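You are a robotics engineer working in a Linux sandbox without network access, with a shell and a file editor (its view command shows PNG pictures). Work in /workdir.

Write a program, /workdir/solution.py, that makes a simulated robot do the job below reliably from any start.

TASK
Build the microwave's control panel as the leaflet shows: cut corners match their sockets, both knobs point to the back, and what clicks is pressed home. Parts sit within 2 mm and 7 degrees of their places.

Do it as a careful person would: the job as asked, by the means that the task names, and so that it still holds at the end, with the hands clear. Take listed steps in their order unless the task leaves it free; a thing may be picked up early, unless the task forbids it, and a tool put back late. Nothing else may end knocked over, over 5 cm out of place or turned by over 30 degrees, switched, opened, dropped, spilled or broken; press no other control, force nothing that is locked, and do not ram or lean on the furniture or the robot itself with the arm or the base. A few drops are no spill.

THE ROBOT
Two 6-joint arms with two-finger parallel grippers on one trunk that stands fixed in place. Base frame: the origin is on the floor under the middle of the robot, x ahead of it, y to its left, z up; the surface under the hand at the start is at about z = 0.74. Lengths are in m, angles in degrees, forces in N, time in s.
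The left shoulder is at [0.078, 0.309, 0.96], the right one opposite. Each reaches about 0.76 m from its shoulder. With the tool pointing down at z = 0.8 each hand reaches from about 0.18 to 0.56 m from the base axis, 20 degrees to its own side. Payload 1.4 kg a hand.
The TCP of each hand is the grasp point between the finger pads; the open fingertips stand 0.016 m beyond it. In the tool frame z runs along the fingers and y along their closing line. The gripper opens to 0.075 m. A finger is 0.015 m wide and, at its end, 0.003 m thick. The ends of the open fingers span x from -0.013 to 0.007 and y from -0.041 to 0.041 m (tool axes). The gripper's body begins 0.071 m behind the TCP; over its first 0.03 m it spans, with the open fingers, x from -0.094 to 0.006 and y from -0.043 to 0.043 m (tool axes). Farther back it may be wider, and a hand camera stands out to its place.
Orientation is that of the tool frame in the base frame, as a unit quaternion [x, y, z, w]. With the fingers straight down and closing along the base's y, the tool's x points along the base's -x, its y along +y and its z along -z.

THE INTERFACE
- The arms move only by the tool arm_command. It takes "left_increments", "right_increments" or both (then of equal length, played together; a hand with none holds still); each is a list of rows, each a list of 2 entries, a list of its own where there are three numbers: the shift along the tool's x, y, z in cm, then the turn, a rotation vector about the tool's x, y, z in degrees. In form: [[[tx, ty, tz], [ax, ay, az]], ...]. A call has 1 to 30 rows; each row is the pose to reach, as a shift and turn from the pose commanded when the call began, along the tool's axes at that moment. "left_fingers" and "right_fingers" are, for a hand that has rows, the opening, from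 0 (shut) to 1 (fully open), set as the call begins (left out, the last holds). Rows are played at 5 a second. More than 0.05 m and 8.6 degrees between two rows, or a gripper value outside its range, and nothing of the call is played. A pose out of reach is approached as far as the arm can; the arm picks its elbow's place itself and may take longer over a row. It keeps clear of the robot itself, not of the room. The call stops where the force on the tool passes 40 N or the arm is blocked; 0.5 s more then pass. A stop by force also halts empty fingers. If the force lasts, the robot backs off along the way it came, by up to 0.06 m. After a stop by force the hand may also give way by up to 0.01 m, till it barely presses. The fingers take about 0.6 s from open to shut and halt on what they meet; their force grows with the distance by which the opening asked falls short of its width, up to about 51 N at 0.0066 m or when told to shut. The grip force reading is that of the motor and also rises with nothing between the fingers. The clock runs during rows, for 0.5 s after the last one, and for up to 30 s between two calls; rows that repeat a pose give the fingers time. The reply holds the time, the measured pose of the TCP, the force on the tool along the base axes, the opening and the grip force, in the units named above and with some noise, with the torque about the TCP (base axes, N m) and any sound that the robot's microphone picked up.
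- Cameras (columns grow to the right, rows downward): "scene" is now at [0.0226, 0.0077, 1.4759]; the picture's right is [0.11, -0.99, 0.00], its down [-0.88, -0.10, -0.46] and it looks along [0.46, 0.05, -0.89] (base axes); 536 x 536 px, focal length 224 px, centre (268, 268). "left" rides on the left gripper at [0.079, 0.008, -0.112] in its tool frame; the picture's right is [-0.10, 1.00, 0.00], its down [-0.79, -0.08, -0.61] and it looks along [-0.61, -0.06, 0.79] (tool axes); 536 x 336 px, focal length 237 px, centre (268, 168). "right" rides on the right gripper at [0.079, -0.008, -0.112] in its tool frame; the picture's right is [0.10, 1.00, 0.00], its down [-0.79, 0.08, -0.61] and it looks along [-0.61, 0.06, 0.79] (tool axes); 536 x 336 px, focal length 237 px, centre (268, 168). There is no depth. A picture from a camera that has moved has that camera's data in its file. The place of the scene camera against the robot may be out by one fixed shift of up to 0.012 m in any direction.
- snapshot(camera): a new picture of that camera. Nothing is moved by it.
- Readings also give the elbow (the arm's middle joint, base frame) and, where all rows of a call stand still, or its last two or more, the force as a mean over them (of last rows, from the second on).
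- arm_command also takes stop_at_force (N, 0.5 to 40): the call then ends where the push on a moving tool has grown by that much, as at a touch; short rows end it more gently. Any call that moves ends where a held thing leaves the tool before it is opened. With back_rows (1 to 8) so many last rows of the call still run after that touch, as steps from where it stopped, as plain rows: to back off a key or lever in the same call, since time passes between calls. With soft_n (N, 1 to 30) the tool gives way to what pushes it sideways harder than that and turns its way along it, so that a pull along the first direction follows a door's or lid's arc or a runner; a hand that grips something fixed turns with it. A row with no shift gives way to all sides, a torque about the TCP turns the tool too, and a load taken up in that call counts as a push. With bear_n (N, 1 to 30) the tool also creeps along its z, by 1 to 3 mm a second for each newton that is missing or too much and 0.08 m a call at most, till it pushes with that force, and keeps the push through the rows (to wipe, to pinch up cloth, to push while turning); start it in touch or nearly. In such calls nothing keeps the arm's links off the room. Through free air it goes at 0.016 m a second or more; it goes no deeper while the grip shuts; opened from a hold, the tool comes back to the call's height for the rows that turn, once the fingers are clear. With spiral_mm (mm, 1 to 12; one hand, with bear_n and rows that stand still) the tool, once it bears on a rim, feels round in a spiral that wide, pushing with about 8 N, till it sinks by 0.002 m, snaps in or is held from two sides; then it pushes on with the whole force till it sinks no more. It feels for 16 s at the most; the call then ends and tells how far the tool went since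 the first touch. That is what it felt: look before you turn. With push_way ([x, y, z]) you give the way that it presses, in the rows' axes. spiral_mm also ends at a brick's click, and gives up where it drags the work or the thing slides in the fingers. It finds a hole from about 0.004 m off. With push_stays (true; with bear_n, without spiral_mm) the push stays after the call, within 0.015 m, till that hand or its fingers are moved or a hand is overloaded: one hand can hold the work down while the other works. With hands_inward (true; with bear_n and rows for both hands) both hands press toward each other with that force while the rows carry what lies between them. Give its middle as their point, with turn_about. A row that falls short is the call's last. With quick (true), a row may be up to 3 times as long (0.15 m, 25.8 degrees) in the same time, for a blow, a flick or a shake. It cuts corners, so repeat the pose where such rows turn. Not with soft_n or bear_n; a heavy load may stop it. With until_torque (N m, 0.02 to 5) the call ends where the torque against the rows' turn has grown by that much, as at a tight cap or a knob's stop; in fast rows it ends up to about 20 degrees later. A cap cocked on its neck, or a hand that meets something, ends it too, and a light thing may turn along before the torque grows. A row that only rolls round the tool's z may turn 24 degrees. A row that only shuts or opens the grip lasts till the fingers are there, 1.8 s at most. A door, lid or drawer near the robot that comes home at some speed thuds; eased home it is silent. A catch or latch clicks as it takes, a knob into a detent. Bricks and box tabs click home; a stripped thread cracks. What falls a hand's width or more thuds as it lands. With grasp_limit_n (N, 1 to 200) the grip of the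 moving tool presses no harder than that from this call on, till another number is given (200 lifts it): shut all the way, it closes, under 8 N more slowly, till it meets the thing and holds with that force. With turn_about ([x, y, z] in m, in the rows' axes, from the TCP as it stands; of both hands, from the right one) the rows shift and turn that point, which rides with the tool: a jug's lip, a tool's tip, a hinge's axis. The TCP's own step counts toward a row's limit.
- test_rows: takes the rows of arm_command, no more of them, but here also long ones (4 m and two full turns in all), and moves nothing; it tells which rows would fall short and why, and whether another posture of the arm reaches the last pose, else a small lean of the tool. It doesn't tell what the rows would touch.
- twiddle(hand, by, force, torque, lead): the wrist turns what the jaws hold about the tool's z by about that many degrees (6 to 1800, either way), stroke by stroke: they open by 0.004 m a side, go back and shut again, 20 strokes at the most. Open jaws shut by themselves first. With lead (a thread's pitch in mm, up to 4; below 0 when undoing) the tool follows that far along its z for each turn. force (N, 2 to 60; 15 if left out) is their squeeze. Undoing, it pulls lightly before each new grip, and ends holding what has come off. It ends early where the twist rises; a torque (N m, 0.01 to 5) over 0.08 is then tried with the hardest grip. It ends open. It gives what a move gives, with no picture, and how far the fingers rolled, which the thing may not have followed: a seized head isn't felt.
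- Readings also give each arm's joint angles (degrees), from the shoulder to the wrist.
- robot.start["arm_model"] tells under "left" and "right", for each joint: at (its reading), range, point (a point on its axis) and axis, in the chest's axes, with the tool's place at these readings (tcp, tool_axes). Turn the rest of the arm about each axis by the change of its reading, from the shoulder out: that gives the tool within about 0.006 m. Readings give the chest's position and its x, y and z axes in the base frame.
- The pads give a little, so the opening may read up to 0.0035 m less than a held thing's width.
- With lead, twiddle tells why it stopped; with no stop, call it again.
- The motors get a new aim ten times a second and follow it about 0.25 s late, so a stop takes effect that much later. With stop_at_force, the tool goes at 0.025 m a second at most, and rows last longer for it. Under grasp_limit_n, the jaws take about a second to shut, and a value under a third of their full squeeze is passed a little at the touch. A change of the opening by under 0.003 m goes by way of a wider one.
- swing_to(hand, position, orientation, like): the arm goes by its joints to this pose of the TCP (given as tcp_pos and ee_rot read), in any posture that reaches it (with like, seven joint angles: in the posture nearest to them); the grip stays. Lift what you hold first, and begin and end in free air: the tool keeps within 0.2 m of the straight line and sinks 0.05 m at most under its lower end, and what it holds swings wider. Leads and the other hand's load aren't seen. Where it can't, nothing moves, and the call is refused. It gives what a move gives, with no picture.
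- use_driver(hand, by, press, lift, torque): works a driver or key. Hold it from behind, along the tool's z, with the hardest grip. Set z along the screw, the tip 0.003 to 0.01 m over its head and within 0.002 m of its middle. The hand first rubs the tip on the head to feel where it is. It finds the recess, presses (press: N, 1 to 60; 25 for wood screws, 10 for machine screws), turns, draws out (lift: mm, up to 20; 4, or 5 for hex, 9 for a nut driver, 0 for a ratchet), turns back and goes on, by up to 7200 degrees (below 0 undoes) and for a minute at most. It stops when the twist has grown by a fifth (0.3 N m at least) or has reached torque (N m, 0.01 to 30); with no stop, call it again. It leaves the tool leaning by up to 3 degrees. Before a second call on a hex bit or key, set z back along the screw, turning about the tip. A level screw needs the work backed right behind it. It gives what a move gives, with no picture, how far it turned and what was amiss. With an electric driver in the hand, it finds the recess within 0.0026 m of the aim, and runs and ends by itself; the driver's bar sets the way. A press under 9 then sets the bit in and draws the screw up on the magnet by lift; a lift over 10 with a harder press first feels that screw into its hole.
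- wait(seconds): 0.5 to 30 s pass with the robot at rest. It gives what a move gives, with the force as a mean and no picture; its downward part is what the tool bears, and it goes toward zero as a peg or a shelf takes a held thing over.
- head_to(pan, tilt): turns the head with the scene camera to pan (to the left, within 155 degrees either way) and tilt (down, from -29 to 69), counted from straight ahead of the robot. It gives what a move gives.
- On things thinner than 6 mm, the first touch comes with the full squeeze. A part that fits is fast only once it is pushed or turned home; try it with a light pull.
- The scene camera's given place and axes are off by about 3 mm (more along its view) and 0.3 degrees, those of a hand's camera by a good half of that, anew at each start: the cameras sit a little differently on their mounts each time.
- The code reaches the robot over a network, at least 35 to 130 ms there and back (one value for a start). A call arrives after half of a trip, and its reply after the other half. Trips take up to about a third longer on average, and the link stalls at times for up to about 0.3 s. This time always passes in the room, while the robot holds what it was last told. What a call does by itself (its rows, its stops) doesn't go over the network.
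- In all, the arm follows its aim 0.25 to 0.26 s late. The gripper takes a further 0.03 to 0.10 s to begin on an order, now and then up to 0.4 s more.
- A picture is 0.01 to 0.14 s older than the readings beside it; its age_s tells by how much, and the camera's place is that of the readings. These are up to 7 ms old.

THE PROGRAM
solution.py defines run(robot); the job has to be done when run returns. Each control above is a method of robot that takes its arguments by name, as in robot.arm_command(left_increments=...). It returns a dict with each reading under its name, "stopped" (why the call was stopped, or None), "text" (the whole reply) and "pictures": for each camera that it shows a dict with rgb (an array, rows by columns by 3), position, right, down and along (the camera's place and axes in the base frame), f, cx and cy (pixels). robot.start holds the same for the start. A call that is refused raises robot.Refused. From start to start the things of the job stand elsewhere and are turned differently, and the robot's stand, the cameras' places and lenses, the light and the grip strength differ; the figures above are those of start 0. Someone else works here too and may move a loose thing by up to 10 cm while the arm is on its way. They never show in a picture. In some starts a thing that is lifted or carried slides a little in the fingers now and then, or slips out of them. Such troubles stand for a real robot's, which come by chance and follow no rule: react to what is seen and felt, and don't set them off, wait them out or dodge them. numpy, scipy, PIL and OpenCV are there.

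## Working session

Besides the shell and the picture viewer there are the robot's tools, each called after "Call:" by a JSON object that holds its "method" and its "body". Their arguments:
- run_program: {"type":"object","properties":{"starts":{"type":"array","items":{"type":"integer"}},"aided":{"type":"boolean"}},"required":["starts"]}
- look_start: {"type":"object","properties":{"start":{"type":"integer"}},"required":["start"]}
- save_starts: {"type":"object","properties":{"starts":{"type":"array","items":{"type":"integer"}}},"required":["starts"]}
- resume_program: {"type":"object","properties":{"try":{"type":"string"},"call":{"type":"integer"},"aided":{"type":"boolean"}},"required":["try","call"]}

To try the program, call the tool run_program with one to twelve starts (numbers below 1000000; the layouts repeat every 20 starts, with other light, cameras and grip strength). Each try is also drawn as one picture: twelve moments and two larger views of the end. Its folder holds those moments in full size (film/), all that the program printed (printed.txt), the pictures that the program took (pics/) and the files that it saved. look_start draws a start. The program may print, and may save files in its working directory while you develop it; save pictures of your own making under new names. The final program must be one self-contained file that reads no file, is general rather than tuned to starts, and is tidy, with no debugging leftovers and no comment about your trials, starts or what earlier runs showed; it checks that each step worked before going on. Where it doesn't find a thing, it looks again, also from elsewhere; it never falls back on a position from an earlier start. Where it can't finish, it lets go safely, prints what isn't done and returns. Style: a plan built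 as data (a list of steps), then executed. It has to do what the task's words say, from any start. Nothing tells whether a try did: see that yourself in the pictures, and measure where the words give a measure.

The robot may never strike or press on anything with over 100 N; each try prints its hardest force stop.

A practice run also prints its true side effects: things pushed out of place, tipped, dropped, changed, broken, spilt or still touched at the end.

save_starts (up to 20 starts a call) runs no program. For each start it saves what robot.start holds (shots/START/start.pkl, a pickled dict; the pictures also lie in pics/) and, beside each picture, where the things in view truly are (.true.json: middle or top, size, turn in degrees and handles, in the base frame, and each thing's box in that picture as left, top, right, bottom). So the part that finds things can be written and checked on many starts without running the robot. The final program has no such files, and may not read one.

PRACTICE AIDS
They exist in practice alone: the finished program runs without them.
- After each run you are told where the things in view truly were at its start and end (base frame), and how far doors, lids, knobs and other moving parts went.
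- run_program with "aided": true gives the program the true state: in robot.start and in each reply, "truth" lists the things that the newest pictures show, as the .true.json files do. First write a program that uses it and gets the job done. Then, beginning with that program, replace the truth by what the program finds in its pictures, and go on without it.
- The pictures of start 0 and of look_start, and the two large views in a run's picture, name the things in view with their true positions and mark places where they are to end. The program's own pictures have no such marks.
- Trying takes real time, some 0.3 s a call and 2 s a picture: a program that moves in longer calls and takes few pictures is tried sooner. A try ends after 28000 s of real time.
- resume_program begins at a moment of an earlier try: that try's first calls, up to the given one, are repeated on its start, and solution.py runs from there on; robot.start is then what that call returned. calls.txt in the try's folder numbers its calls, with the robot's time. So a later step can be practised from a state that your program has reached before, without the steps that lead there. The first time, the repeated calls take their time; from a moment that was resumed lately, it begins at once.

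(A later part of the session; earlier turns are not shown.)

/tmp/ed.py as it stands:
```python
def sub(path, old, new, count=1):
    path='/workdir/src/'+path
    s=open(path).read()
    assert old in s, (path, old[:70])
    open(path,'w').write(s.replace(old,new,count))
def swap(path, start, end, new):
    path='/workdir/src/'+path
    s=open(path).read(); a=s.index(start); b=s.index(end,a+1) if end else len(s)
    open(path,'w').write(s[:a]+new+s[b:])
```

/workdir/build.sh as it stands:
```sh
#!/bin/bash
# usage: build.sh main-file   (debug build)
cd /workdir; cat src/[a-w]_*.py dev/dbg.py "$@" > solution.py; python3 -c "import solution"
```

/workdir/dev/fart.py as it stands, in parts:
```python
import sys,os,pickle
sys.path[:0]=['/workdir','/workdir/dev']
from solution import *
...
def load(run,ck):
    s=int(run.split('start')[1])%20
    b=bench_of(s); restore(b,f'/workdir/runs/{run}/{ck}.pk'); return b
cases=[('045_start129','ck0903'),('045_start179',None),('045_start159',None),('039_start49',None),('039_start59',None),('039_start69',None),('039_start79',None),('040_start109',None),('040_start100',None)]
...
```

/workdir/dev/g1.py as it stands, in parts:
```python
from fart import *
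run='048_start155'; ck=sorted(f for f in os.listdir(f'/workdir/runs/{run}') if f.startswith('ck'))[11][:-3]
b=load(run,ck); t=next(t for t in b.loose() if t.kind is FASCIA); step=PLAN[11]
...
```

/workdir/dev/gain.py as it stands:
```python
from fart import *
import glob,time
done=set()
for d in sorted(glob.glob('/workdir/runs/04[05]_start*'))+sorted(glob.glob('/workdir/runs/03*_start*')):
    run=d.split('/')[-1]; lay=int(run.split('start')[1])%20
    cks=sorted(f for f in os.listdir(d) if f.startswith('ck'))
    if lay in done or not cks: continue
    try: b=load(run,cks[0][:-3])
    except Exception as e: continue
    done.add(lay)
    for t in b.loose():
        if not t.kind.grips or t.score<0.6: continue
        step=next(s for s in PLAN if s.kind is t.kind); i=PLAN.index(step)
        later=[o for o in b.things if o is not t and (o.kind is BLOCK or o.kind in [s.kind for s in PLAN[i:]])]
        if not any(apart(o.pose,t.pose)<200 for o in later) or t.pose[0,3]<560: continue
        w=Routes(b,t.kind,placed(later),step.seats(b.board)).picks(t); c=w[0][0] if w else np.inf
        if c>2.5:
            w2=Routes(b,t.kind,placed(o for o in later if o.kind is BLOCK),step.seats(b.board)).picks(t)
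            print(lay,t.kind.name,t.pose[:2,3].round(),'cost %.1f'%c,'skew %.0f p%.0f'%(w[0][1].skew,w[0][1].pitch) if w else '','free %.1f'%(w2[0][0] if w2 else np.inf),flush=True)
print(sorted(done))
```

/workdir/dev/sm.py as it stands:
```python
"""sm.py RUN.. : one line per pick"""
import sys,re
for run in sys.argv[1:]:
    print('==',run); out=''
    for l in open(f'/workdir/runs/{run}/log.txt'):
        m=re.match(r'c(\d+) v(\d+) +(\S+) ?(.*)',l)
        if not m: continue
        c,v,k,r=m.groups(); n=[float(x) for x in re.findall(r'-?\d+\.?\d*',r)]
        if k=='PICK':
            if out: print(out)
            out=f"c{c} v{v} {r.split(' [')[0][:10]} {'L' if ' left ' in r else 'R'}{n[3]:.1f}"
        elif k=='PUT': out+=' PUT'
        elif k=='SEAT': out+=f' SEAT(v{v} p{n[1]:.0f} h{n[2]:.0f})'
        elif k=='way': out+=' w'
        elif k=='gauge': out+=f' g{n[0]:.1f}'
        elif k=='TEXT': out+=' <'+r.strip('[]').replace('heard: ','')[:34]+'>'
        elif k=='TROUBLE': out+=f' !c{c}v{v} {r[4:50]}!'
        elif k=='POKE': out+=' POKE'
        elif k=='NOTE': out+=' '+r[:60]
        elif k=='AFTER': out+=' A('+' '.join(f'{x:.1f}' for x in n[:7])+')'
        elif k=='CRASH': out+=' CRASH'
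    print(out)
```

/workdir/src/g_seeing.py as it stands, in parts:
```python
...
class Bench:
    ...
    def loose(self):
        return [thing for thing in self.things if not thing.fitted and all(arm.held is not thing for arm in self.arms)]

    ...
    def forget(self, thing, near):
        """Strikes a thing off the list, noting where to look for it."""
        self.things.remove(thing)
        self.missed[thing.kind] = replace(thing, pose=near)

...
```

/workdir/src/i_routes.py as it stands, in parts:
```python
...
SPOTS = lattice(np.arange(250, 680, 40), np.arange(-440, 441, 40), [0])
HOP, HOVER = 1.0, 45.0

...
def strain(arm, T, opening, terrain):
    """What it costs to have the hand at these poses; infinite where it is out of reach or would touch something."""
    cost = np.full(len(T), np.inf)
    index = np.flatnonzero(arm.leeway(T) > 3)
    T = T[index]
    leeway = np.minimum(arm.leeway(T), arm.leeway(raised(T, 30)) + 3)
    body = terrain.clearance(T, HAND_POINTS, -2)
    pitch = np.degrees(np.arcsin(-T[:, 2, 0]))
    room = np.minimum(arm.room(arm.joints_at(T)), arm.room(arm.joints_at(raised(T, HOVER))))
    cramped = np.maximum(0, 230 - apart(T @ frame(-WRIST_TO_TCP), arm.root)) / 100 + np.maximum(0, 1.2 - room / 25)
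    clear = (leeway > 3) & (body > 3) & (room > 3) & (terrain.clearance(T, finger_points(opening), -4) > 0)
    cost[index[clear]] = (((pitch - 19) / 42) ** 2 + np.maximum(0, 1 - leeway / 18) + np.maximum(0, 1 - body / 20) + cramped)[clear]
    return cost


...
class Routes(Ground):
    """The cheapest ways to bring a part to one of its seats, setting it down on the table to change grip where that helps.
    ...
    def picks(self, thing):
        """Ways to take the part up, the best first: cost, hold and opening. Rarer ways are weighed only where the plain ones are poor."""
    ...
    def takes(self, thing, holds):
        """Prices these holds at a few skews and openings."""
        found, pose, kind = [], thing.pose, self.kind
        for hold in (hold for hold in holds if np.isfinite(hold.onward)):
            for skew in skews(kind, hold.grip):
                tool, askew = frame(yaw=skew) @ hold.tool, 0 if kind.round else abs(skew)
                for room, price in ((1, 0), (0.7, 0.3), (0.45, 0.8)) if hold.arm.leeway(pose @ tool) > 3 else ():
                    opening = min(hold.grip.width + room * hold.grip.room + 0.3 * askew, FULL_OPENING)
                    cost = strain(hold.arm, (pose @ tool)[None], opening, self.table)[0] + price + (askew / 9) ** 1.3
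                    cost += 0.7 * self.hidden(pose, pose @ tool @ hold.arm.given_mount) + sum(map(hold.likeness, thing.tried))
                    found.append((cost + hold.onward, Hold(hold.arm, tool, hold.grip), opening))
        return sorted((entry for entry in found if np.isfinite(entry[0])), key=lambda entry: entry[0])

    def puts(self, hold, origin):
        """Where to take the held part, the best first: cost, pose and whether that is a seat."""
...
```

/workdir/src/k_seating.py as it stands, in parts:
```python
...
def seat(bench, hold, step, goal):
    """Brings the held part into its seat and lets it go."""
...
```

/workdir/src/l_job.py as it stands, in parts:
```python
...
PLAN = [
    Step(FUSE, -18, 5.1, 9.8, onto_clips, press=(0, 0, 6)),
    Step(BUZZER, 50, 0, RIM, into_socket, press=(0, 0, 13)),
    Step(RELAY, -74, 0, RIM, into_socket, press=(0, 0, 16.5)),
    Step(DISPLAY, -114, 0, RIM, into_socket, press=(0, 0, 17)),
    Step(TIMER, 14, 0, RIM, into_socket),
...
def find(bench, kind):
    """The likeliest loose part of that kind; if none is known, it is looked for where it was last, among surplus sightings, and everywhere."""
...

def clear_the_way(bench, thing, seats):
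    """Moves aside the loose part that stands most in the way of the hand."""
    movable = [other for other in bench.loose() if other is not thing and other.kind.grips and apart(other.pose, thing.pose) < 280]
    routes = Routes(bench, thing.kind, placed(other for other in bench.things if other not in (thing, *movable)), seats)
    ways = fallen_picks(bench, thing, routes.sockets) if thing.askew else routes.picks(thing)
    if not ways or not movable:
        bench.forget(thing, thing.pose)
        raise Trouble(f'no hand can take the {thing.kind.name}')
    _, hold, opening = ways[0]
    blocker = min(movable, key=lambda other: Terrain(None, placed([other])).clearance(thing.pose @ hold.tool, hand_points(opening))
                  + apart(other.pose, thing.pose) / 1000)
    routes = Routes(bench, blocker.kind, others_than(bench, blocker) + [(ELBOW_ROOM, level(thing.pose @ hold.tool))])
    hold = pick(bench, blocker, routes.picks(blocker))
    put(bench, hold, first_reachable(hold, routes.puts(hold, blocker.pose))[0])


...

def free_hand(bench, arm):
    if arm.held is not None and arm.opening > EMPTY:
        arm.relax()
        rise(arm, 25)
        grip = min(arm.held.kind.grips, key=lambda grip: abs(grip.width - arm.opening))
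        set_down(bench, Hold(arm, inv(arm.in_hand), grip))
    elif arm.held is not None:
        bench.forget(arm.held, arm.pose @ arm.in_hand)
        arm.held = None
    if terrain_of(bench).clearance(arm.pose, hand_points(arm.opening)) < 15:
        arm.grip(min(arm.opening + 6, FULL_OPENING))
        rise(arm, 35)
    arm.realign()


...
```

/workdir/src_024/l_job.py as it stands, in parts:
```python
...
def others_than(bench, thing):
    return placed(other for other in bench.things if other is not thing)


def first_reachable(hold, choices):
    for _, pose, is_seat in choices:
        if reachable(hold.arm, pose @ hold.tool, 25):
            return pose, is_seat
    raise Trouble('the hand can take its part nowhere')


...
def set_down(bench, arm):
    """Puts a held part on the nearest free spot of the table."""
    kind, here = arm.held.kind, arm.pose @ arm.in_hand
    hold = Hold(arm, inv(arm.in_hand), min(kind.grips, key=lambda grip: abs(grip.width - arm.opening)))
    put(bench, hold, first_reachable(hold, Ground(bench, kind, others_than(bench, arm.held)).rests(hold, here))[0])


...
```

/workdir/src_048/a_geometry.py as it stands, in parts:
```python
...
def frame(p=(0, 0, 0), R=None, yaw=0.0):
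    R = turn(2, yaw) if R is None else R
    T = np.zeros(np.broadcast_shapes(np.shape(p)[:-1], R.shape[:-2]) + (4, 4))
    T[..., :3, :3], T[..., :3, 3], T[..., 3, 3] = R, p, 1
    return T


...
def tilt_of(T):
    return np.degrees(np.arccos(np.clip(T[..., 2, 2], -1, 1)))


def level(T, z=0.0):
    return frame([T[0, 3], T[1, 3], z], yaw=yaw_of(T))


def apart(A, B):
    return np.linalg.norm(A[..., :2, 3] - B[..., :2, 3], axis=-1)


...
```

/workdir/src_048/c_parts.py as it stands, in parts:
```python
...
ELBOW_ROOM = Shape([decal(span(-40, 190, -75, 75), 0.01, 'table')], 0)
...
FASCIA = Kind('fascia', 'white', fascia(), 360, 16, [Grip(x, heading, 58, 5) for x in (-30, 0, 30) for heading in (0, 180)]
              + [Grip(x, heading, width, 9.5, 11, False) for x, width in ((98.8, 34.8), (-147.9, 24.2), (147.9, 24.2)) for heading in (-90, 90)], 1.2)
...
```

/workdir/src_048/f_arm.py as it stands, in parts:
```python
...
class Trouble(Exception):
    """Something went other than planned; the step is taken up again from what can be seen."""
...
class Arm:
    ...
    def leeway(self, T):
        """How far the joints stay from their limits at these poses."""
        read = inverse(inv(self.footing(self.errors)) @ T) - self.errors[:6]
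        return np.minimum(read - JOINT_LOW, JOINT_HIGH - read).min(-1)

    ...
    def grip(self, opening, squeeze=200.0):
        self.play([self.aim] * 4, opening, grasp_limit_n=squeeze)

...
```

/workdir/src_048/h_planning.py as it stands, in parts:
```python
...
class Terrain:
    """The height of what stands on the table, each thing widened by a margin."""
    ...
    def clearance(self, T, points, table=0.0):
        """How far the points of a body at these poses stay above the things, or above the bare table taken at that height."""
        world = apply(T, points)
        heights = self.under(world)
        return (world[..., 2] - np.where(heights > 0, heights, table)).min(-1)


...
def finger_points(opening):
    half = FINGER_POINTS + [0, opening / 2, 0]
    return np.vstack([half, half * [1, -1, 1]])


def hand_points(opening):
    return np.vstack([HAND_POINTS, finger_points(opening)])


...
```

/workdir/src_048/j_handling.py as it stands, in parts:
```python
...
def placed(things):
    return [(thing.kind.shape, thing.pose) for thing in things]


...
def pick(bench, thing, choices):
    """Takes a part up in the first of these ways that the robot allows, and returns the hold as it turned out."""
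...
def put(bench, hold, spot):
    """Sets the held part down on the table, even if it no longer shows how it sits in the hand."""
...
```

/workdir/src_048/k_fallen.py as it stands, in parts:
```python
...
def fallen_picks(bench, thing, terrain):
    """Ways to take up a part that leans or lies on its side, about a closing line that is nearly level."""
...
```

```bash
cd /workdir && python3 - <<'E'
import sys; sys.path.insert(0,'/workdir/dev')
from ed import *
sub('i_routes.py',"    index = np.flatnonzero(arm.leeway(T) > 3)\n","    index = np.flatnonzero(arm.leeway(T) > LEAST_LEEWAY)\n")
swap('i_routes.py',"    clear = (leeway > 3) & (body > 3)","    return cost",'''    clear = (leeway > LEAST_LEEWAY) & (body > 0.5) & (room > 3) & (terrain.clearance(T, finger_points(opening), -4) > 0)
    narrow = np.interp(leeway, [LEAST_LEEWAY, 2, 3, 18], [6, 3, 0.85, 0]) + np.interp(body, [0, 2, 3, 20], [6, 3, 0.85, 0])
    cost[index[clear]] = (((pitch - 19) / 42) ** 2 + narrow + cramped)[clear]
''')
sub('i_routes.py',"HOP, HOVER = 1.0, 45.0","HOP, HOVER, LEAST_LEEWAY = 1.0, 45.0, -2.0")
sub('i_routes.py',"if hold.arm.leeway(pose @ tool) > 3 else ()","if hold.arm.leeway(pose @ tool) > LEAST_LEEWAY else ()")
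swap('l_job.py','def clear_the_way(','def free_hand','''def clear_the_way(bench, thing, seats, cost):
    """Moves aside the loose part that stands most in the way of the hand, if the pick then costs much less. Tells whether it did."""
    movable = [other for other in bench.loose() if other is not thing and other.kind.grips and apart(other.pose, thing.pose) < 280]
    routes = Routes(bench, thing.kind, placed(other for other in bench.things if other not in (thing, *movable)), seats)
    ways = fallen_picks(bench, thing, routes.sockets) if thing.askew else routes.picks(thing)
    if not ways or not movable or ways[0][0] > cost - 2.5:
        return False
    _, hold, opening = ways[0]
    blocker = min(movable, key=lambda other: Terrain(None, placed([other])).clearance(thing.pose @ hold.tool, hand_points(opening), -99)
                  + apart(other.pose, thing.pose) / 1000)
    routes = Routes(bench, blocker.kind, others_than(bench, blocker) + [(ELBOW_ROOM, level(thing.pose @ hold.tool))])
    ways = routes.picks(blocker)
    if not ways or ways[0][0] > cost:
        return False
    hold = pick(bench, blocker, ways)
    put(bench, hold, first_reachable(hold, routes.puts(hold, blocker.pose))[0])
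    return True


def bring(bench, step):
    """Takes a part to its seat, righting it and changing grip on the table as often as needed."""
    seats, thing = step.seats(bench.board), None
    for _ in range(7):
        thing = thing if thing in bench.things else find(bench, step.kind)
        routes = Routes(bench, step.kind, others_than(bench, thing), seats)
        upright = routes.picks(thing) if tilt_of(thing.pose) < 20 else []
        ways = upright or (fallen_picks(bench, thing, routes.sockets) if thing.askew else [])
        cost = ways[0][0] if ways else np.inf
        if cost > 6 and clear_the_way(bench, thing, seats, cost):
            continue
        if not ways:
            bench.forget(thing, thing.pose)
            raise Trouble(f'no hand can take the {step.kind.name}')
        hold = pick(bench, thing, ways)
        if not upright:
            set_down(bench, hold)
            continue
        pose, is_seat = first_reachable(hold, routes.puts(hold, thing.pose))
        if is_seat:
            return seat(bench, hold, step, pose)
        put(bench, hold, pose)
    raise Trouble(f'the {step.kind.name} comes no nearer to its seat')


''')
E
./build.sh dev/x_full.py; cd dev; python3 fart2.py | cut -c1-150; python3 - <<'E'
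from fart import *
run='048_start155'; ck=sorted(f for f in os.listdir(f'/workdir/runs/{run}') if f.startswith('ck'))[11][:-3]
b=load(run,ck); t=next(t for t in b.loose() if t.kind is FASCIA); step=PLAN[11]
for dx in (-4,0,4,8):
  t2=replace(t,pose=frame([dx,0,0])@t.pose)
  print(dx,[(round(float(c),1),h.arm.side,h.grip.x,round(h.pitch)) for c,h,o in Routes(b,t.kind,others_than(b,t),step.seats(b.board)).picks(t2)[:3]])
E
timeout 400 python3 gain.py
```

```text
045_start129 large knob 716 141 c5.8 d9.5 s4 k10 p56.5 l6 q12 | c5.8 d9.5 s2 k10 p56.5 l3 q12 5
045_start179 display module 710 60 c7.8 d7.0 s0 k10 p57.5 l5 q12 | c8.1 d7.0 s0 k10 p57.5 l5 q12 1
045_start179 door plunger 700 168 c6.7 d10.0 s0 k10 p56.8 l7 q12 | c6.8 d9.5 s0 k10 p57.0 l7 q12 2
045_start159 display module 712 45 c8.8 d9.5 s0 k20 p56.5 l4 q12 | c9.1 d9.5 s0 k20 p56.5 l4 q12 1
045_start159 door plunger 699 153 c6.8 d10.0 s0 k10 p56.8 l4 q12 | c6.9 d9.5 s0 k10 p57.0 l5 q12 2
039_start49 large knob 715 9 c10.9 d4.5 s4 k0 p58.2 l2 q12 | c11.2 d4.5 s4 k0 p58.2 l2 q12 4
039_start59 display module 713 33 c9.4 d7.0 s0 k20 p57.5 l6 q12 | c9.7 d4.5 s0 k10 p58.2 l3 q12 1
039_start59 door plunger 700 165 c6.6 d10.0 s0 k20 p53.0 l3 q200 | c6.9 d10.0 s0 k20 p53.0 l3 q200 2
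039_start69 large knob 715 9 c8.4 d4.5 s4 k0 p58.2 l3 q12 | c8.7 d4.5 s4 k0 p58.2 l3 q12 4
039_start79 display module 713 42 c8.9 d9.5 s0 k20 p56.5 l4 q12 | c9.2 d9.5 s0 k20 p56.5 l4 q12 1
039_start79 door plunger 693 294 c5.7 d10.0 s0 k10 p53.8 l5 q12 | c5.7 d10.0 s10 k0 p55.3 l3 q12 2
040_start109 large knob 708 117 c5.0 d9.5 s4 k10 p53.5 l5 q12 | c5.1 d12.0 s4 k10 p54.3 l7 q12 4
040_start100 stop keycap 693 117 c6.0 d7.0 s0 k10 p51.3 l4 q12 | c6.3 d7.0 s0 k10 p51.3 l4 q12 1
040_start100 bezel 698 144 c4.9 d6.2 s0 k10 p53.0 l8 q200 | c5.2 d6.2 s0 k10 p53.0 l8 q200 1
-4 [(3.2, 'right', 147.9, 37), (3.5, 'right', 147.9, 37), (3.7, 'right', 147.9, 43)]
0 [(4.3, 'right', 147.9, 37), (4.6, 'right', 147.9, 37), (4.8, 'right', 147.9, 38)]
4 [(7.3, 'left', -147.9, 57), (7.6, 'left', -147.9, 57), (7.7, 'right', 147.9, 38)]
8 [(8.7, 'left', -147.9, 57), (9.0, 'left', -147.9, 57), (9.3, 'right', 147.9, 39)]
0 stop keycap [687.  -3.] cost 6.0 skew 10 p51 free 6.0
5 stop keycap [ 707. -176.] cost 3.3 skew 0 p48 free 3.3
10 stop keycap [ 707. -195.] cost 2.6 skew 0 p53 free 2.6
15 microswitch [ 612. -195.] cost 5.4 skew 32 p30 free 5.4
16 microswitch [ 715. -314.] cost 3.6 skew 10 p48 free 3.6
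17 microswitch [ 738. -167.] cost 6.9 skew 0 p50 free 3.3
18 microswitch [672.  12.] cost 4.7 skew 10 p48 free 4.7
[0, 1, 2, 3, 4, 5, 6, 7, 8, 9, 10, 11, 12, 13, 14, 15, 16, 17, 18, 19]
```

Call:
{"method": "run_program", "body": {"starts": [162,164,166,168,170,171,172,174,175,177,178,219]}}

```text
start 162: the program ran to its end; ended at 1021 s after 808 calls; force stops 0; side effects: none; picture: runs/049_start162/film.png
truly, at the start (base frame, m): power selector middle [0.297, 0.167, 0.758], turned 12.0 degrees; clockwork timer middle [0.411, 0.229, 0.758], turned 58.0 degrees; stop keycap middle [0.377, -0.269, 0.751], turned -53.0 degrees; start keycap middle [0.415, 0.025, 0.751], turned 166.0 degrees; door plunger middle [0.37, -0.063, 0.756], turned 32.0 degrees; display module middle [0.402, 0.104, 0.749], turned -37.0 degrees; relay middle [0.558, 0.412, 0.748], turned 81.0 degrees; buzzer middle [0.507, 0.426, 0.747], turned 16.0 degrees; line fuse middle [0.323, 0.266, 0.755], turned -89.0 degrees; microswitch middle [0.399, 0.172, 0.748], turned -67.0 degrees; microswitch middle [0.367, -0.188, 0.748], turned 90.0 degrees; fascia middle [0.621, 0.063, 0.748], turned 109.0 degrees; display bezel middle [0.334, -0.374, 0.746], turned -95.0 degrees; small knob middle [0.571, -0.238, 0.749], turned 119.0 degrees; large knob middle [0.421, -0.147, 0.749], turned -10.0 degrees; grooved block middle [0.323, 0.266, 0.747], turned -89.0 degrees
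truly, at the end (base frame, m): clockwork timer middle [0.505, 0.016, 0.774], turned -90.0 degrees; stop keycap middle [0.505, -0.044, 0.777], turned 90.0 degrees; start keycap middle [0.505, -0.068, 0.777], turned -90.0 degrees; door plunger middle [0.505, -0.096, 0.772], turned 90.0 degrees; fascia middle [0.505, 0.03, 0.772], turned -90.0 degrees; display bezel middle [0.505, 0.144, 0.783], turned -90.0 degrees; small knob middle [0.505, 0.074, 0.79], turned -89.0 degrees; large knob middle [0.505, 0.016, 0.79], turned -90.0 degrees; grooved block middle [0.323, 0.266, 0.747], turned -89.0 degrees
The panel is built.

start 164: the program ran to its end; ended at 1175 s after 923 calls; force stops 0; side effects: none; picture: runs/049_start164/film.png
truly, at the start (base frame, m): power selector middle [0.586, 0.086, 0.758], turned 175.0 degrees; clockwork timer middle [0.484, 0.159, 0.758], turned -168.0 degrees; stop keycap middle [0.361, -0.302, 0.751], turned -20.0 degrees; start keycap middle [0.388, -0.225, 0.751], turned -125.0 degrees; door plunger middle [0.597, -0.453, 0.756], turned -49.0 degrees; display module middle [0.571, 0.236, 0.749], turned 45.0 degrees; relay middle [0.347, 0.018, 0.748], turned -96.0 degrees; buzzer middle [0.569, 0.358, 0.747], turned 25.0 degrees; line fuse middle [0.411, 0.185, 0.755], turned -66.0 degrees; microswitch middle [0.487, -0.336, 0.748], turned 76.0 degrees; microswitch middle [0.361, -0.151, 0.748], turned -27.0 degrees; fascia middle [0.618, -0.12, 0.748], turned -94.0 degrees; display bezel middle [0.583, -0.377, 0.746], turned 121.0 degrees; small knob middle [0.467, -0.455, 0.749], turned 102.0 degrees; large knob middle [0.412, -0.012, 0.749], turned -95.0 degrees; grooved block middle [0.411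, 0.185, 0.747], turned -66.0 degrees
truly, at the end (base frame, m): power selector middle [0.505, -0.026, 0.774], turned -90.0 degrees; clockwork timer middle [0.505, -0.084, 0.774], turned -90.0 degrees; stop keycap middle [0.505, -0.144, 0.777], turned 89.0 degrees; start keycap middle [0.505, -0.168, 0.777], turned -90.0 degrees; door plunger middle [0.505, -0.196, 0.772], turned 90.0 degrees; display module middle [0.505, 0.044, 0.765], turned -89.0 degrees; fascia middle [0.505, -0.07, 0.772], turned -90.0 degrees; display bezel middle [0.505, 0.044, 0.783], turned 89.0 degrees; small knob middle [0.505, -0.026, 0.79], turned -89.0 degrees; large knob middle [0.505, -0.084, 0.79], turned -90.0 degrees; grooved block middle [0.411, 0.185, 0.747], turned -66.0 degrees
The panel is built.

start 166: the program ran to its end; ended at 1092 s after 840 calls; force stops 0; side effects: none; picture: runs/049_start166/film.png
truly, at the start (base frame, m): power selector middle [0.417, 0.099, 0.758], turned 51.0 degrees; clockwork timer middle [0.676, 0.346, 0.758], turned -61.0 degrees; stop keycap middle [0.493, -0.261, 0.751], turned -54.0 degrees; start keycap middle [0.397, -0.278, 0.751], turned 72.0 degrees; door plunger middle [0.428, -0.222, 0.756], turned -53.0 degrees; display module middle [0.537, 0.328, 0.749], turned -21.0 degrees; relay middle [0.452, 0.173, 0.748], turned 98.0 degrees; buzzer middle [0.476, 0.302, 0.747], turned -25.0 degrees; line fuse middle [0.422, 0.34, 0.755], turned -83.0 degrees; microswitch middle [0.356, 0.063, 0.748], turned -11.0 degrees; microswitch middle [0.4, 0.037, 0.748], turned 14.0 degrees; fascia middle [0.632, 0.126, 0.748], turned -68.0 degrees; display bezel middle [0.632, -0.271, 0.746], turned 53.0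 degrees; small knob middle [0.501, -0.364, 0.749], turned 76.0 degrees; large knob middle [0.512, -0.165, 0.749], turned -170.0 degrees; grooved block middle [0.422, 0.34, 0.747], turned -83.0 degrees
truly, at the end (base frame, m): clockwork timer middle [0.505, 0.066, 0.774], turned -90.0 degrees; stop keycap middle [0.505, 0.006, 0.777], turned 90.0 degrees; start keycap middle [0.505, -0.018, 0.777], turned 90.0 degrees; door plunger middle [0.505, -0.046, 0.772], turned 90.0 degrees; fascia middle [0.505, 0.08, 0.772], turned -90.0 degrees; display bezel middle [0.505, 0.194, 0.783], turned 90.0 degrees; small knob middle [0.505, 0.124, 0.79], turned -90.0 degrees; large knob middle [0.505, 0.066, 0.79], turned -92.0 degrees; grooved block middle [0.423, 0.342, 0.747], turned -84.0 degrees
The panel is built.

start 168: the program ran to its end; ended at 1432 s after 1141 calls; force stops 0; side effects: none; picture: runs/049_start168/film.png
truly, at the start (base frame, m): clockwork timer middle [0.609, 0.339, 0.758], turned 127.0 degrees; stop keycap middle [0.284, -0.025, 0.751], turned 147.0 degrees; door plunger middle [0.359, -0.164, 0.756], turned -154.0 degrees; display module middle [0.264, 0.116, 0.749], turned -126.0 degrees; relay middle [0.626, 0.195, 0.748], turned -3.0 degrees; buzzer middle [0.324, 0.355, 0.747], turned 5.0 degrees; line fuse middle [0.341, 0.294, 0.755], turned -93.0 degrees; microswitch middle [0.451, -0.132, 0.748], turned -38.0 degrees; microswitch middle [0.405, 0.186, 0.748], turned 43.0 degrees; fascia middle [0.631, -0.041, 0.748], turned 105.0 degrees; display bezel middle [0.354, 0.01, 0.746], turned -92.0 degrees; small knob middle [0.442, -0.357, 0.749], turned -75.0 degrees; large knob middle [0.475, -0.228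, 0.749], turned -170.0 degrees; grooved block middle [0.341, 0.294, 0.747], turned -93.0 degrees
truly, at the end (base frame, m): door plunger middle [0.505, -0.046, 0.772], turned -90.0 degrees; fascia middle [0.505, 0.08, 0.772], turned -90.0 degrees; display bezel middle [0.505, 0.194, 0.783], turned -89.0 degrees; small knob middle [0.442, -0.357, 0.749], turned -75.0 degrees; large knob middle [0.475, -0.228, 0.749], turned -170.0 degrees; grooved block middle [0.341, 0.294, 0.747], turned -93.0 degrees
Giving up: the small knob could not be fitted.
Not done: the small knob is not fitted; the large knob is not fitted.

start 170: the program ran to its end; ended at 1123 s after 888 calls; force stops 0; side effects: none; picture: runs/049_start170/film.png
truly, at the start (base frame, m): power selector middle [0.472, 0.393, 0.758], turned 90.0 degrees; clockwork timer middle [0.603, 0.246, 0.758], turned -158.0 degrees; stop keycap middle [0.704, -0.157, 0.751], turned 142.0 degrees; start keycap middle [0.429, -0.456, 0.751], turned 124.0 degrees; door plunger middle [0.478, -0.391, 0.756], turned -8.0 degrees; display module middle [0.636, 0.136, 0.749], turned 78.0 degrees; relay middle [0.394, 0.039, 0.748], turned 63.0 degrees; buzzer middle [0.309, 0.21, 0.747], turned 110.0 degrees; line fuse middle [0.383, 0.239, 0.755], turned -99.0 degrees; microswitch middle [0.372, -0.119, 0.748], turned 149.0 degrees; microswitch middle [0.228, -0.146, 0.748], turned -42.0 degrees; fascia middle [0.63, -0.077, 0.748], turned -90.0 degrees; display bezel middle [0.308, -0.343, 0.746], turned 6.0 degrees; small knob middle [0.512, -0.28, 0.749], turned -62.0 degrees; large knob middle [0.435, -0.281, 0.749], turned -48.0 degrees; grooved block middle [0.383, 0.239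, 0.747], turned -99.0 degrees
truly, at the end (base frame, m): power selector middle [0.505, 0.024, 0.774], turned -90.0 degrees; clockwork timer middle [0.505, -0.034, 0.774], turned -90.0 degrees; stop keycap middle [0.505, -0.094, 0.777], turned -90.0 degrees; start keycap middle [0.505, -0.118, 0.777], turned -90.0 degrees; door plunger middle [0.505, -0.146, 0.772], turned 90.0 degrees; display module middle [0.505, 0.094, 0.765], turned -89.0 degrees; fascia middle [0.505, -0.02, 0.772], turned -90.0 degrees; display bezel middle [0.505, 0.094, 0.783], turned 89.0 degrees; small knob middle [0.505, 0.024, 0.79], turned -91.0 degrees; large knob middle [0.505, -0.034, 0.79], turned -90.0 degrees; grooved block middle [0.383, 0.239, 0.747], turned -99.0 degrees
The panel is built.

start 171: the program ran to its end; ended at 1059 s after 810 calls; force stops 0; side effects: none; picture: runs/049_start171/film.png
truly, at the start (base frame, m): power selector middle [0.418, 0.16, 0.758], turned 35.0 degrees; clockwork timer middle [0.664, 0.129, 0.758], turned -178.0 degrees; stop keycap middle [0.51, -0.255, 0.751], turned -148.0 degrees; start keycap middle [0.464, -0.276, 0.751], turned -113.0 degrees; door plunger middle [0.517, -0.458, 0.756], turned 142.0 degrees; display module middle [0.658, 0.225, 0.749], turned 119.0 degrees; relay middle [0.328, -0.032, 0.748], turned -11.0 degrees; buzzer middle [0.378, 0.017, 0.747], turned -175.0 degrees; line fuse middle [0.553, 0.317, 0.755], turned -78.0 degrees; microswitch middle [0.431, -0.318, 0.748], turned -149.0 degrees; microswitch middle [0.573, -0.262, 0.748], turned -149.0 degrees; fascia middle [0.628, -0.07, 0.748], turned 73.0 degrees; display bezel middle [0.287, -0.136, 0.746], turned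 -117.0 degrees; small knob middle [0.395, -0.115, 0.749], turned 30.0 degrees; large knob middle [0.319, -0.242, 0.749], turned 178.0 degrees; grooved block middle [0.553, 0.317, 0.747], turned -78.0 degrees
truly, at the end (base frame, m): power selector middle [0.505, 0.024, 0.774], turned -90.0 degrees; clockwork timer middle [0.505, -0.034, 0.774], turned -90.0 degrees; stop keycap middle [0.505, -0.094, 0.777], turned -90.0 degrees; door plunger middle [0.505, -0.146, 0.772], turned -90.0 degrees; fascia middle [0.505, -0.02, 0.772], turned -90.0 degrees; display bezel middle [0.505, 0.094, 0.783], turned -90.0 degrees; small knob middle [0.505, 0.024, 0.79], turned -90.0 degrees; large knob middle [0.505, -0.034, 0.79], turned -93.0 degrees
The panel is built.

start 172: the program ran to its end; ended at 1086 s after 849 calls; force stops 0; side effects: none; picture: runs/049_start172/film.png
truly, at the start (base frame, m): power selector middle [0.654, 0.36, 0.758], turned -29.0 degrees; clockwork timer middle [0.65, 0.296, 0.758], turned -98.0 degrees; stop keycap middle [0.405, -0.279, 0.751], turned -68.0 degrees; start keycap middle [0.548, -0.208, 0.751], turned -116.0 degrees; door plunger middle [0.28, -0.031, 0.756], turned 99.0 degrees; display module middle [0.36, 0.419, 0.749], turned 68.0 degrees; relay middle [0.464, 0.5, 0.748], turned 169.0 degrees; line fuse middle [0.369, 0.348, 0.755], turned -75.0 degrees; microswitch middle [0.318, 0.15, 0.748], turned 78.0 degrees; microswitch middle [0.26, 0.025, 0.748], turned -102.0 degrees; fascia middle [0.624, 0.06, 0.748], turned -78.0 degrees; display bezel middle [0.385, 0.15, 0.746], turned -171.0 degrees; small knob middle [0.334, -0.082, 0.749], turned -130.0 degrees; large knob middle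 [0.605, -0.168, 0.749], turned -13.0 degrees; grooved block middle [0.369, 0.348, 0.747], turned -75.0 degrees
truly, at the end (base frame, m): clockwork timer middle [0.505, 0.066, 0.774], turned -90.0 degrees; stop keycap middle [0.505, 0.006, 0.777], turned 90.0 degrees; start keycap middle [0.505, -0.018, 0.777], turned -90.0 degrees; door plunger middle [0.505, -0.046, 0.772], turned 90.0 degrees; fascia middle [0.505, 0.08, 0.772], turned -90.0 degrees; display bezel middle [0.505, 0.194, 0.783], turned 90.0 degrees; small knob middle [0.505, 0.124, 0.79], turned -90.0 degrees; large knob middle [0.505, 0.066, 0.79], turned -91.0 degrees; grooved block middle [0.369, 0.348, 0.747], turned -75.0 degrees
The panel is built.

start 174: the program ran to its end; ended at 1537 s after 1147 calls; force stops 0; side effects: none; picture: runs/049_start174/film.png
truly, at the start (base frame, m): power selector middle [0.276, 0.195, 0.758], turned 127.0 degrees; clockwork timer middle [0.692, 0.434, 0.758], turned 170.0 degrees; stop keycap middle [0.519, -0.166, 0.751], turned 131.0 degrees; start keycap middle [0.391, -0.056, 0.751], turned 125.0 degrees; door plunger middle [0.485, -0.104, 0.756], turned -73.0 degrees; display module middle [0.289, 0.441, 0.749], turned -62.0 degrees; relay middle [0.726, 0.365, 0.748], turned -68.0 degrees; buzzer middle [0.394, 0.128, 0.747], turned 172.0 degrees; line fuse middle [0.475, 0.466, 0.755], turned -96.0 degrees; microswitch middle [0.261, -0.211, 0.748], turned 29.0 degrees; microswitch middle [0.614, -0.142, 0.748], turned 164.0 degrees; fascia middle [0.43, 0.349, 0.748], turned -176.0 degrees; display bezel middle [0.407, 0.075, 0.746], turned -15.0 degrees; small knob middle [0.23, 0.066, 0.749], turned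 -28.0 degrees; large knob middle [0.334, 0.002, 0.749], turned -172.0 degrees; grooved block middle [0.475, 0.466, 0.747], turned -96.0 degrees
truly, at the end (base frame, m): stop keycap middle [0.505, 0.056, 0.777], turned -90.0 degrees; start keycap middle [0.505, 0.032, 0.777], turned 90.0 degrees; door plunger middle [0.505, 0.004, 0.772], turned -90.0 degrees; fascia middle [0.505, 0.13, 0.772], turned -90.0 degrees; display bezel middle [0.505, 0.244, 0.783], turned 90.0 degrees; small knob middle [0.505, 0.174, 0.79], turned -92.0 degrees; large knob middle [0.505, 0.116, 0.79], turned -90.0 degrees; grooved block middle [0.475, 0.466, 0.747], turned -96.0 degrees
The panel is built.

start 175: the program ran to its end; ended at 1266 s after 975 calls; force stops 0; side effects: none; picture: runs/049_start175/film.png
truly, at the start (base frame, m): power selector middle [0.723, 0.305, 0.758], turned 105.0 degrees; clockwork timer middle [0.573, 0.189, 0.758], turned 69.0 degrees; stop keycap middle [0.429, -0.347, 0.751], turned -134.0 degrees; start keycap middle [0.588, -0.396, 0.751], turned 122.0 degrees; door plunger middle [0.412, -0.044, 0.756], turned -69.0 degrees; display module middle [0.435, 0.114, 0.749], turned -65.0 degrees; relay middle [0.48, 0.0, 0.748], turned 72.0 degrees; buzzer middle [0.385, 0.146, 0.747], turned -166.0 degrees; line fuse middle [0.446, 0.266, 0.755], turned -56.0 degrees; microswitch middle [0.467, -0.186, 0.748], turned 177.0 degrees; microswitch middle [0.603, -0.204, 0.748], turned -143.0 degrees; fascia middle [0.709, -0.046, 0.748], turned -102.0 degrees; display bezel middle [0.471, -0.055, 0.746], turned 84.0 degrees; small knob middle [0.602, -0.325, 0.749], turned -85.0 degrees; large knob middle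 [0.501, -0.317, 0.749], turned -26.0 degrees; grooved block middle [0.446, 0.266, 0.747], turned -56.0 degrees
truly, at the end (base frame, m): power selector middle [0.555, -0.026, 0.774], turned -90.0 degrees; clockwork timer middle [0.555, -0.084, 0.774], turned -90.0 degrees; stop keycap middle [0.555, -0.144, 0.777], turned -90.0 degrees; display module middle [0.555, 0.044, 0.765], turned -89.0 degrees; fascia middle [0.555, -0.07, 0.772], turned -90.0 degrees; display bezel middle [0.555, 0.044, 0.783], turned 89.0 degrees; small knob middle [0.555, -0.026, 0.79], turned -90.0 degrees; grooved block middle [0.447, 0.266, 0.747], turned -56.0 degrees
The panel is built.

start 177: the program ran to its end; ended at 1031 s after 840 calls; force stops 0; side effects: none; picture: runs/049_start177/film.png
truly, at the start (base frame, m): power selector middle [0.375, 0.084, 0.758], turned -132.0 degrees; clockwork timer middle [0.368, 0.013, 0.758], turned -47.0 degrees; stop keycap middle [0.425, -0.274, 0.751], turned -88.0 degrees; start keycap middle [0.597, -0.304, 0.751], turned -47.0 degrees; door plunger middle [0.579, -0.423, 0.756], turned 39.0 degrees; display module middle [0.211, 0.137, 0.749], turned -44.0 degrees; relay middle [0.389, 0.413, 0.748], turned 60.0 degrees; buzzer middle [0.596, 0.428, 0.747], turned -13.0 degrees; line fuse middle [0.522, 0.32, 0.755], turned -51.0 degrees; microswitch middle [0.661, -0.198, 0.748], turned 147.0 degrees; fascia middle [0.597, -0.101, 0.748], turned -87.0 degrees; display bezel middle [0.374, -0.119, 0.746], turned 67.0 degrees; small knob middle [0.556, -0.365, 0.749], turned -8.0 degrees; large knob middle [0.446, -0.043, 0.749], turned 166.0 degrees; grooved block middle [0.522, 0.32, 0.747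], turned -51.0 degrees
truly, at the end (base frame, m): stop keycap middle [0.505, -0.094, 0.777], turned 90.0 degrees; start keycap middle [0.505, -0.118, 0.777], turned 90.0 degrees; door plunger middle [0.505, -0.146, 0.772], turned 90.0 degrees; fascia middle [0.505, -0.02, 0.772], turned -90.0 degrees; display bezel middle [0.505, 0.094, 0.783], turned 91.0 degrees; small knob middle [0.505, 0.024, 0.79], turned -89.0 degrees; large knob middle [0.505, -0.034, 0.79], turned -90.0 degrees; grooved block middle [0.522, 0.32, 0.747], turned -52.0 degrees
The panel is built.

start 178: the program ran to its end; ended at 1069 s after 821 calls; force stops 0; side effects: none; picture: runs/049_start178/film.png
truly, at the start (base frame, m): power selector middle [0.48, 0.47, 0.758], turned 130.0 degrees; clockwork timer middle [0.564, 0.352, 0.758], turned 108.0 degrees; stop keycap middle [0.484, -0.167, 0.751], turned 156.0 degrees; start keycap middle [0.382, -0.138, 0.751], turned -7.0 degrees; door plunger middle [0.363, -0.027, 0.756], turned -145.0 degrees; display module middle [0.391, 0.097, 0.749], turned 86.0 degrees; relay middle [0.33, 0.275, 0.748], turned 82.0 degrees; buzzer middle [0.416, 0.17, 0.747], turned 18.0 degrees; line fuse middle [0.42, 0.381, 0.755], turned -50.0 degrees; microswitch middle [0.671, 0.029, 0.748], turned 11.0 degrees; microswitch middle [0.321, -0.284, 0.748], turned 159.0 degrees; fascia middle [0.611, 0.071, 0.748], turned -88.0 degrees; display bezel middle [0.412, -0.21, 0.746], turned 169.0 degrees; small knob middle [0.432, -0.135, 0.749], turned -5.0 degrees; large knob middle [0.573, -0.19, 0.749], turned -156.0 degrees; grooved block middle [0.42, 0.381, 0.747], turned -50.0 degrees
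truly, at the end (base frame, m): power selector middle [0.505, 0.124, 0.774], turned -90.0 degrees; clockwork timer middle [0.505, 0.066, 0.774], turned -90.0 degrees; stop keycap middle [0.505, 0.006, 0.777], turned -90.0 degrees; start keycap middle [0.505, -0.018, 0.777], turned 90.0 degrees; door plunger middle [0.505, -0.046, 0.772], turned -90.0 degrees; display module middle [0.505, 0.194, 0.765], turned -90.0 degrees; fascia middle [0.505, 0.08, 0.772], turned -90.0 degrees; display bezel middle [0.505, 0.194, 0.783], turned 90.0 degrees; small knob middle [0.505, 0.124, 0.79], turned -89.0 degrees; large knob middle [0.505, 0.066, 0.79], turned -90.0 degrees; grooved block middle [0.42, 0.381, 0.747], turned -50.0 degrees
The panel is built.

start 219: the program ran to its end; ended at 1146 s after 930 calls; force stops 0; side effects: none; picture: runs/049_start219/film.png
truly, at the start (base frame, m): power selector middle [0.546, 0.329, 0.758], turned -46.0 degrees; clockwork timer middle [0.414, 0.081, 0.758], turned -140.0 degrees; stop keycap middle [0.409, -0.344, 0.751], turned -97.0 degrees; start keycap middle [0.503, -0.305, 0.751], turned 81.0 degrees; door plunger middle [0.744, -0.329, 0.756], turned -62.0 degrees; display module middle [0.764, 0.272, 0.749], turned 111.0 degrees; relay middle [0.525, 0.426, 0.748], turned 30.0 degrees; buzzer middle [0.397, 0.375, 0.747], turned 124.0 degrees; line fuse middle [0.4, 0.226, 0.755], turned -120.0 degrees; microswitch middle [0.449, -0.137, 0.748], turned 173.0 degrees; microswitch middle [0.634, -0.373, 0.748], turned -159.0 degrees; fascia middle [0.645, -0.062, 0.748], turned -94.0 degrees; display bezel middle [0.417, -0.195, 0.746], turned -46.0 degrees; small knob middle [0.395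, -0.477, 0.749], turned 103.0 degrees; large knob middle [0.464, -0.028, 0.749], turned 154.0 degrees; grooved block middle [0.4, 0.226, 0.747], turned -120.0 degrees
truly, at the end (base frame, m): clockwork timer middle [0.555, -0.034, 0.774], turned -90.0 degrees; door plunger middle [0.555, -0.146, 0.772], turned 90.0 degrees; fascia middle [0.555, -0.02, 0.772], turned -90.0 degrees; display bezel middle [0.555, 0.094, 0.783], turned -90.0 degrees; small knob middle [0.555, 0.024, 0.79], turned -91.0 degrees; large knob middle [0.555, -0.034, 0.79], turned -90.0 degrees; grooved block middle [0.4, 0.226, 0.747], turned -120.0 degrees
The panel is built.
```

```bash
cd /workdir && cp -r src src_049 && python3 dev/sm.py 049_start168 | tail -40; grep -nE "saw small knob|TROUBLE|search" runs/049_start168/log.txt | cut -c1-220 | head -60
```

```text
== 049_start168
c137 v40 fuse L1.0 PUT
c157 v46 fuse L0.0 table -2.50 SEAT(v51 p15 h0) lay 0.23 -0.79 -0.42 A(1.0 0.1 -0.5 4.6 -0.7 0.0 -0.3) centre width 35.60 -3.17 width 31.20 0.67 A(1.0 -0.0 -0.2 4.8 -0.4 -0.0 0.2) POKE <snap> A(1.0 -0.0 -0.8 -0.0 0.4 0.0 -0.2)
c223 v59 buzzer L0.0 SEAT(v64 p17 h-29) w w <snap>
c263 v69 relay L0.2 SEAT(v75 p31 h-90) w <snap>
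c296 v77 display mo L0.4 SEAT(v82 p30 h-88) w <snap>
c326 v84 timer L1.0 PUT
c348 v90 timer L0.0 SEAT(v95 p15 h-89) w A(1.0 0.1 0.1 0.2 0.8 -0.0 0.1)
c378 v99 selector L1.4 PUT
c421 v107 selector L0.4 SEAT(v112 p22 h-89) w A(1.0 0.2 0.3 0.6 2.8 1.8 1.2)
c454 v116 microswitc R0.0 SEAT(v121 p26 h0) w <snap>
c486 v123 microswitc L0.9 SEAT(v128 p31 h-90) w <snap>
c524 v131 door plung R0.0 SEAT(v136 p16 h90) w A(1.0 0.3 -0.1 1.0 -0.6 -1.8 0.1)
c556 v140 start keyc R1.2 PUT
c577 v146 start keyc R0.0 SEAT(v151 p24 h90) w A(1.0 -0.1 -0.0 0.7 -0.2 2.0 0.4)
c610 v155 stop keyca R0.5 SEAT(v160 p24 h90) w w w A(1.0 0.1 -0.0 0.3 0.2 -0.9 0.2) A(2.0 -0.1 0.1 0.2 0.3 -0.2 -0.1) A(2.0 -0.1 -0.1 0.1 0.8 0.5 0.1) A(2.0 0.6 -0.3 1.0 -1.1 -2.0 0.7) A(1.0 0.1 0.8 0.6 1.0 1.9 0.4) A(1.0 -0.1 -0.7 0.4 -0.9 -2.0 0.3)
c696 v176 fascia L1.1 !c699v177 fascia is not where it was! A(2.0 -0.2 0.1 -0.0 0.7 0.8 0.6) A(2.0 -0.1 -0.1 1.0 1.1 0.8 0.2) A(2.0 0.3 0.1 0.5 -0.2 -1.0 0.4) A(1.0 -0.5 -0.0 0.7 0.3 1.4 0.6) A(2.0 -0.3 -0.6 0.5 -0.8 0.7 -0.2)
c760 v191 fascia R2.4 PUT
c785 v197 fascia R0.5 SEAT(v202 p36 h90) w <snap>
c816 v205 bezel L0.0 SEAT(v210 p16 h1) w <snap> search small knob [499.50 54.84 60.07] 3 [493.25 70.33 29.73 search small knob [483.32 -6.25 45.41] 3 [503.95 -14.52 47.2 search small knob [479.69 13.89 51.76] 3 [507.73 -12.56 51.5 !c1139v287 small knob is nowhere to be seen!
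616:c699 v177 TROUBLE the fascia is not where it was
735:c955 v245 NOTE search small knob [499.50 54.84 60.07] 3 [493.25 70.33 29.73] 156.66 -94.46 0.37 []
739:c969 v248 NOTE search small knob [483.32 -6.25 45.41] 3 [503.95 -14.52 47.28] 103.24 92.98 0.43 []
743:c982 v251 NOTE search small knob [479.69 13.89 51.76] 3 [507.73 -12.56 51.59] 93.92 -165.75 0.48 []
768:c1139 v287 TROUBLE the small knob is nowhere to be seen
```

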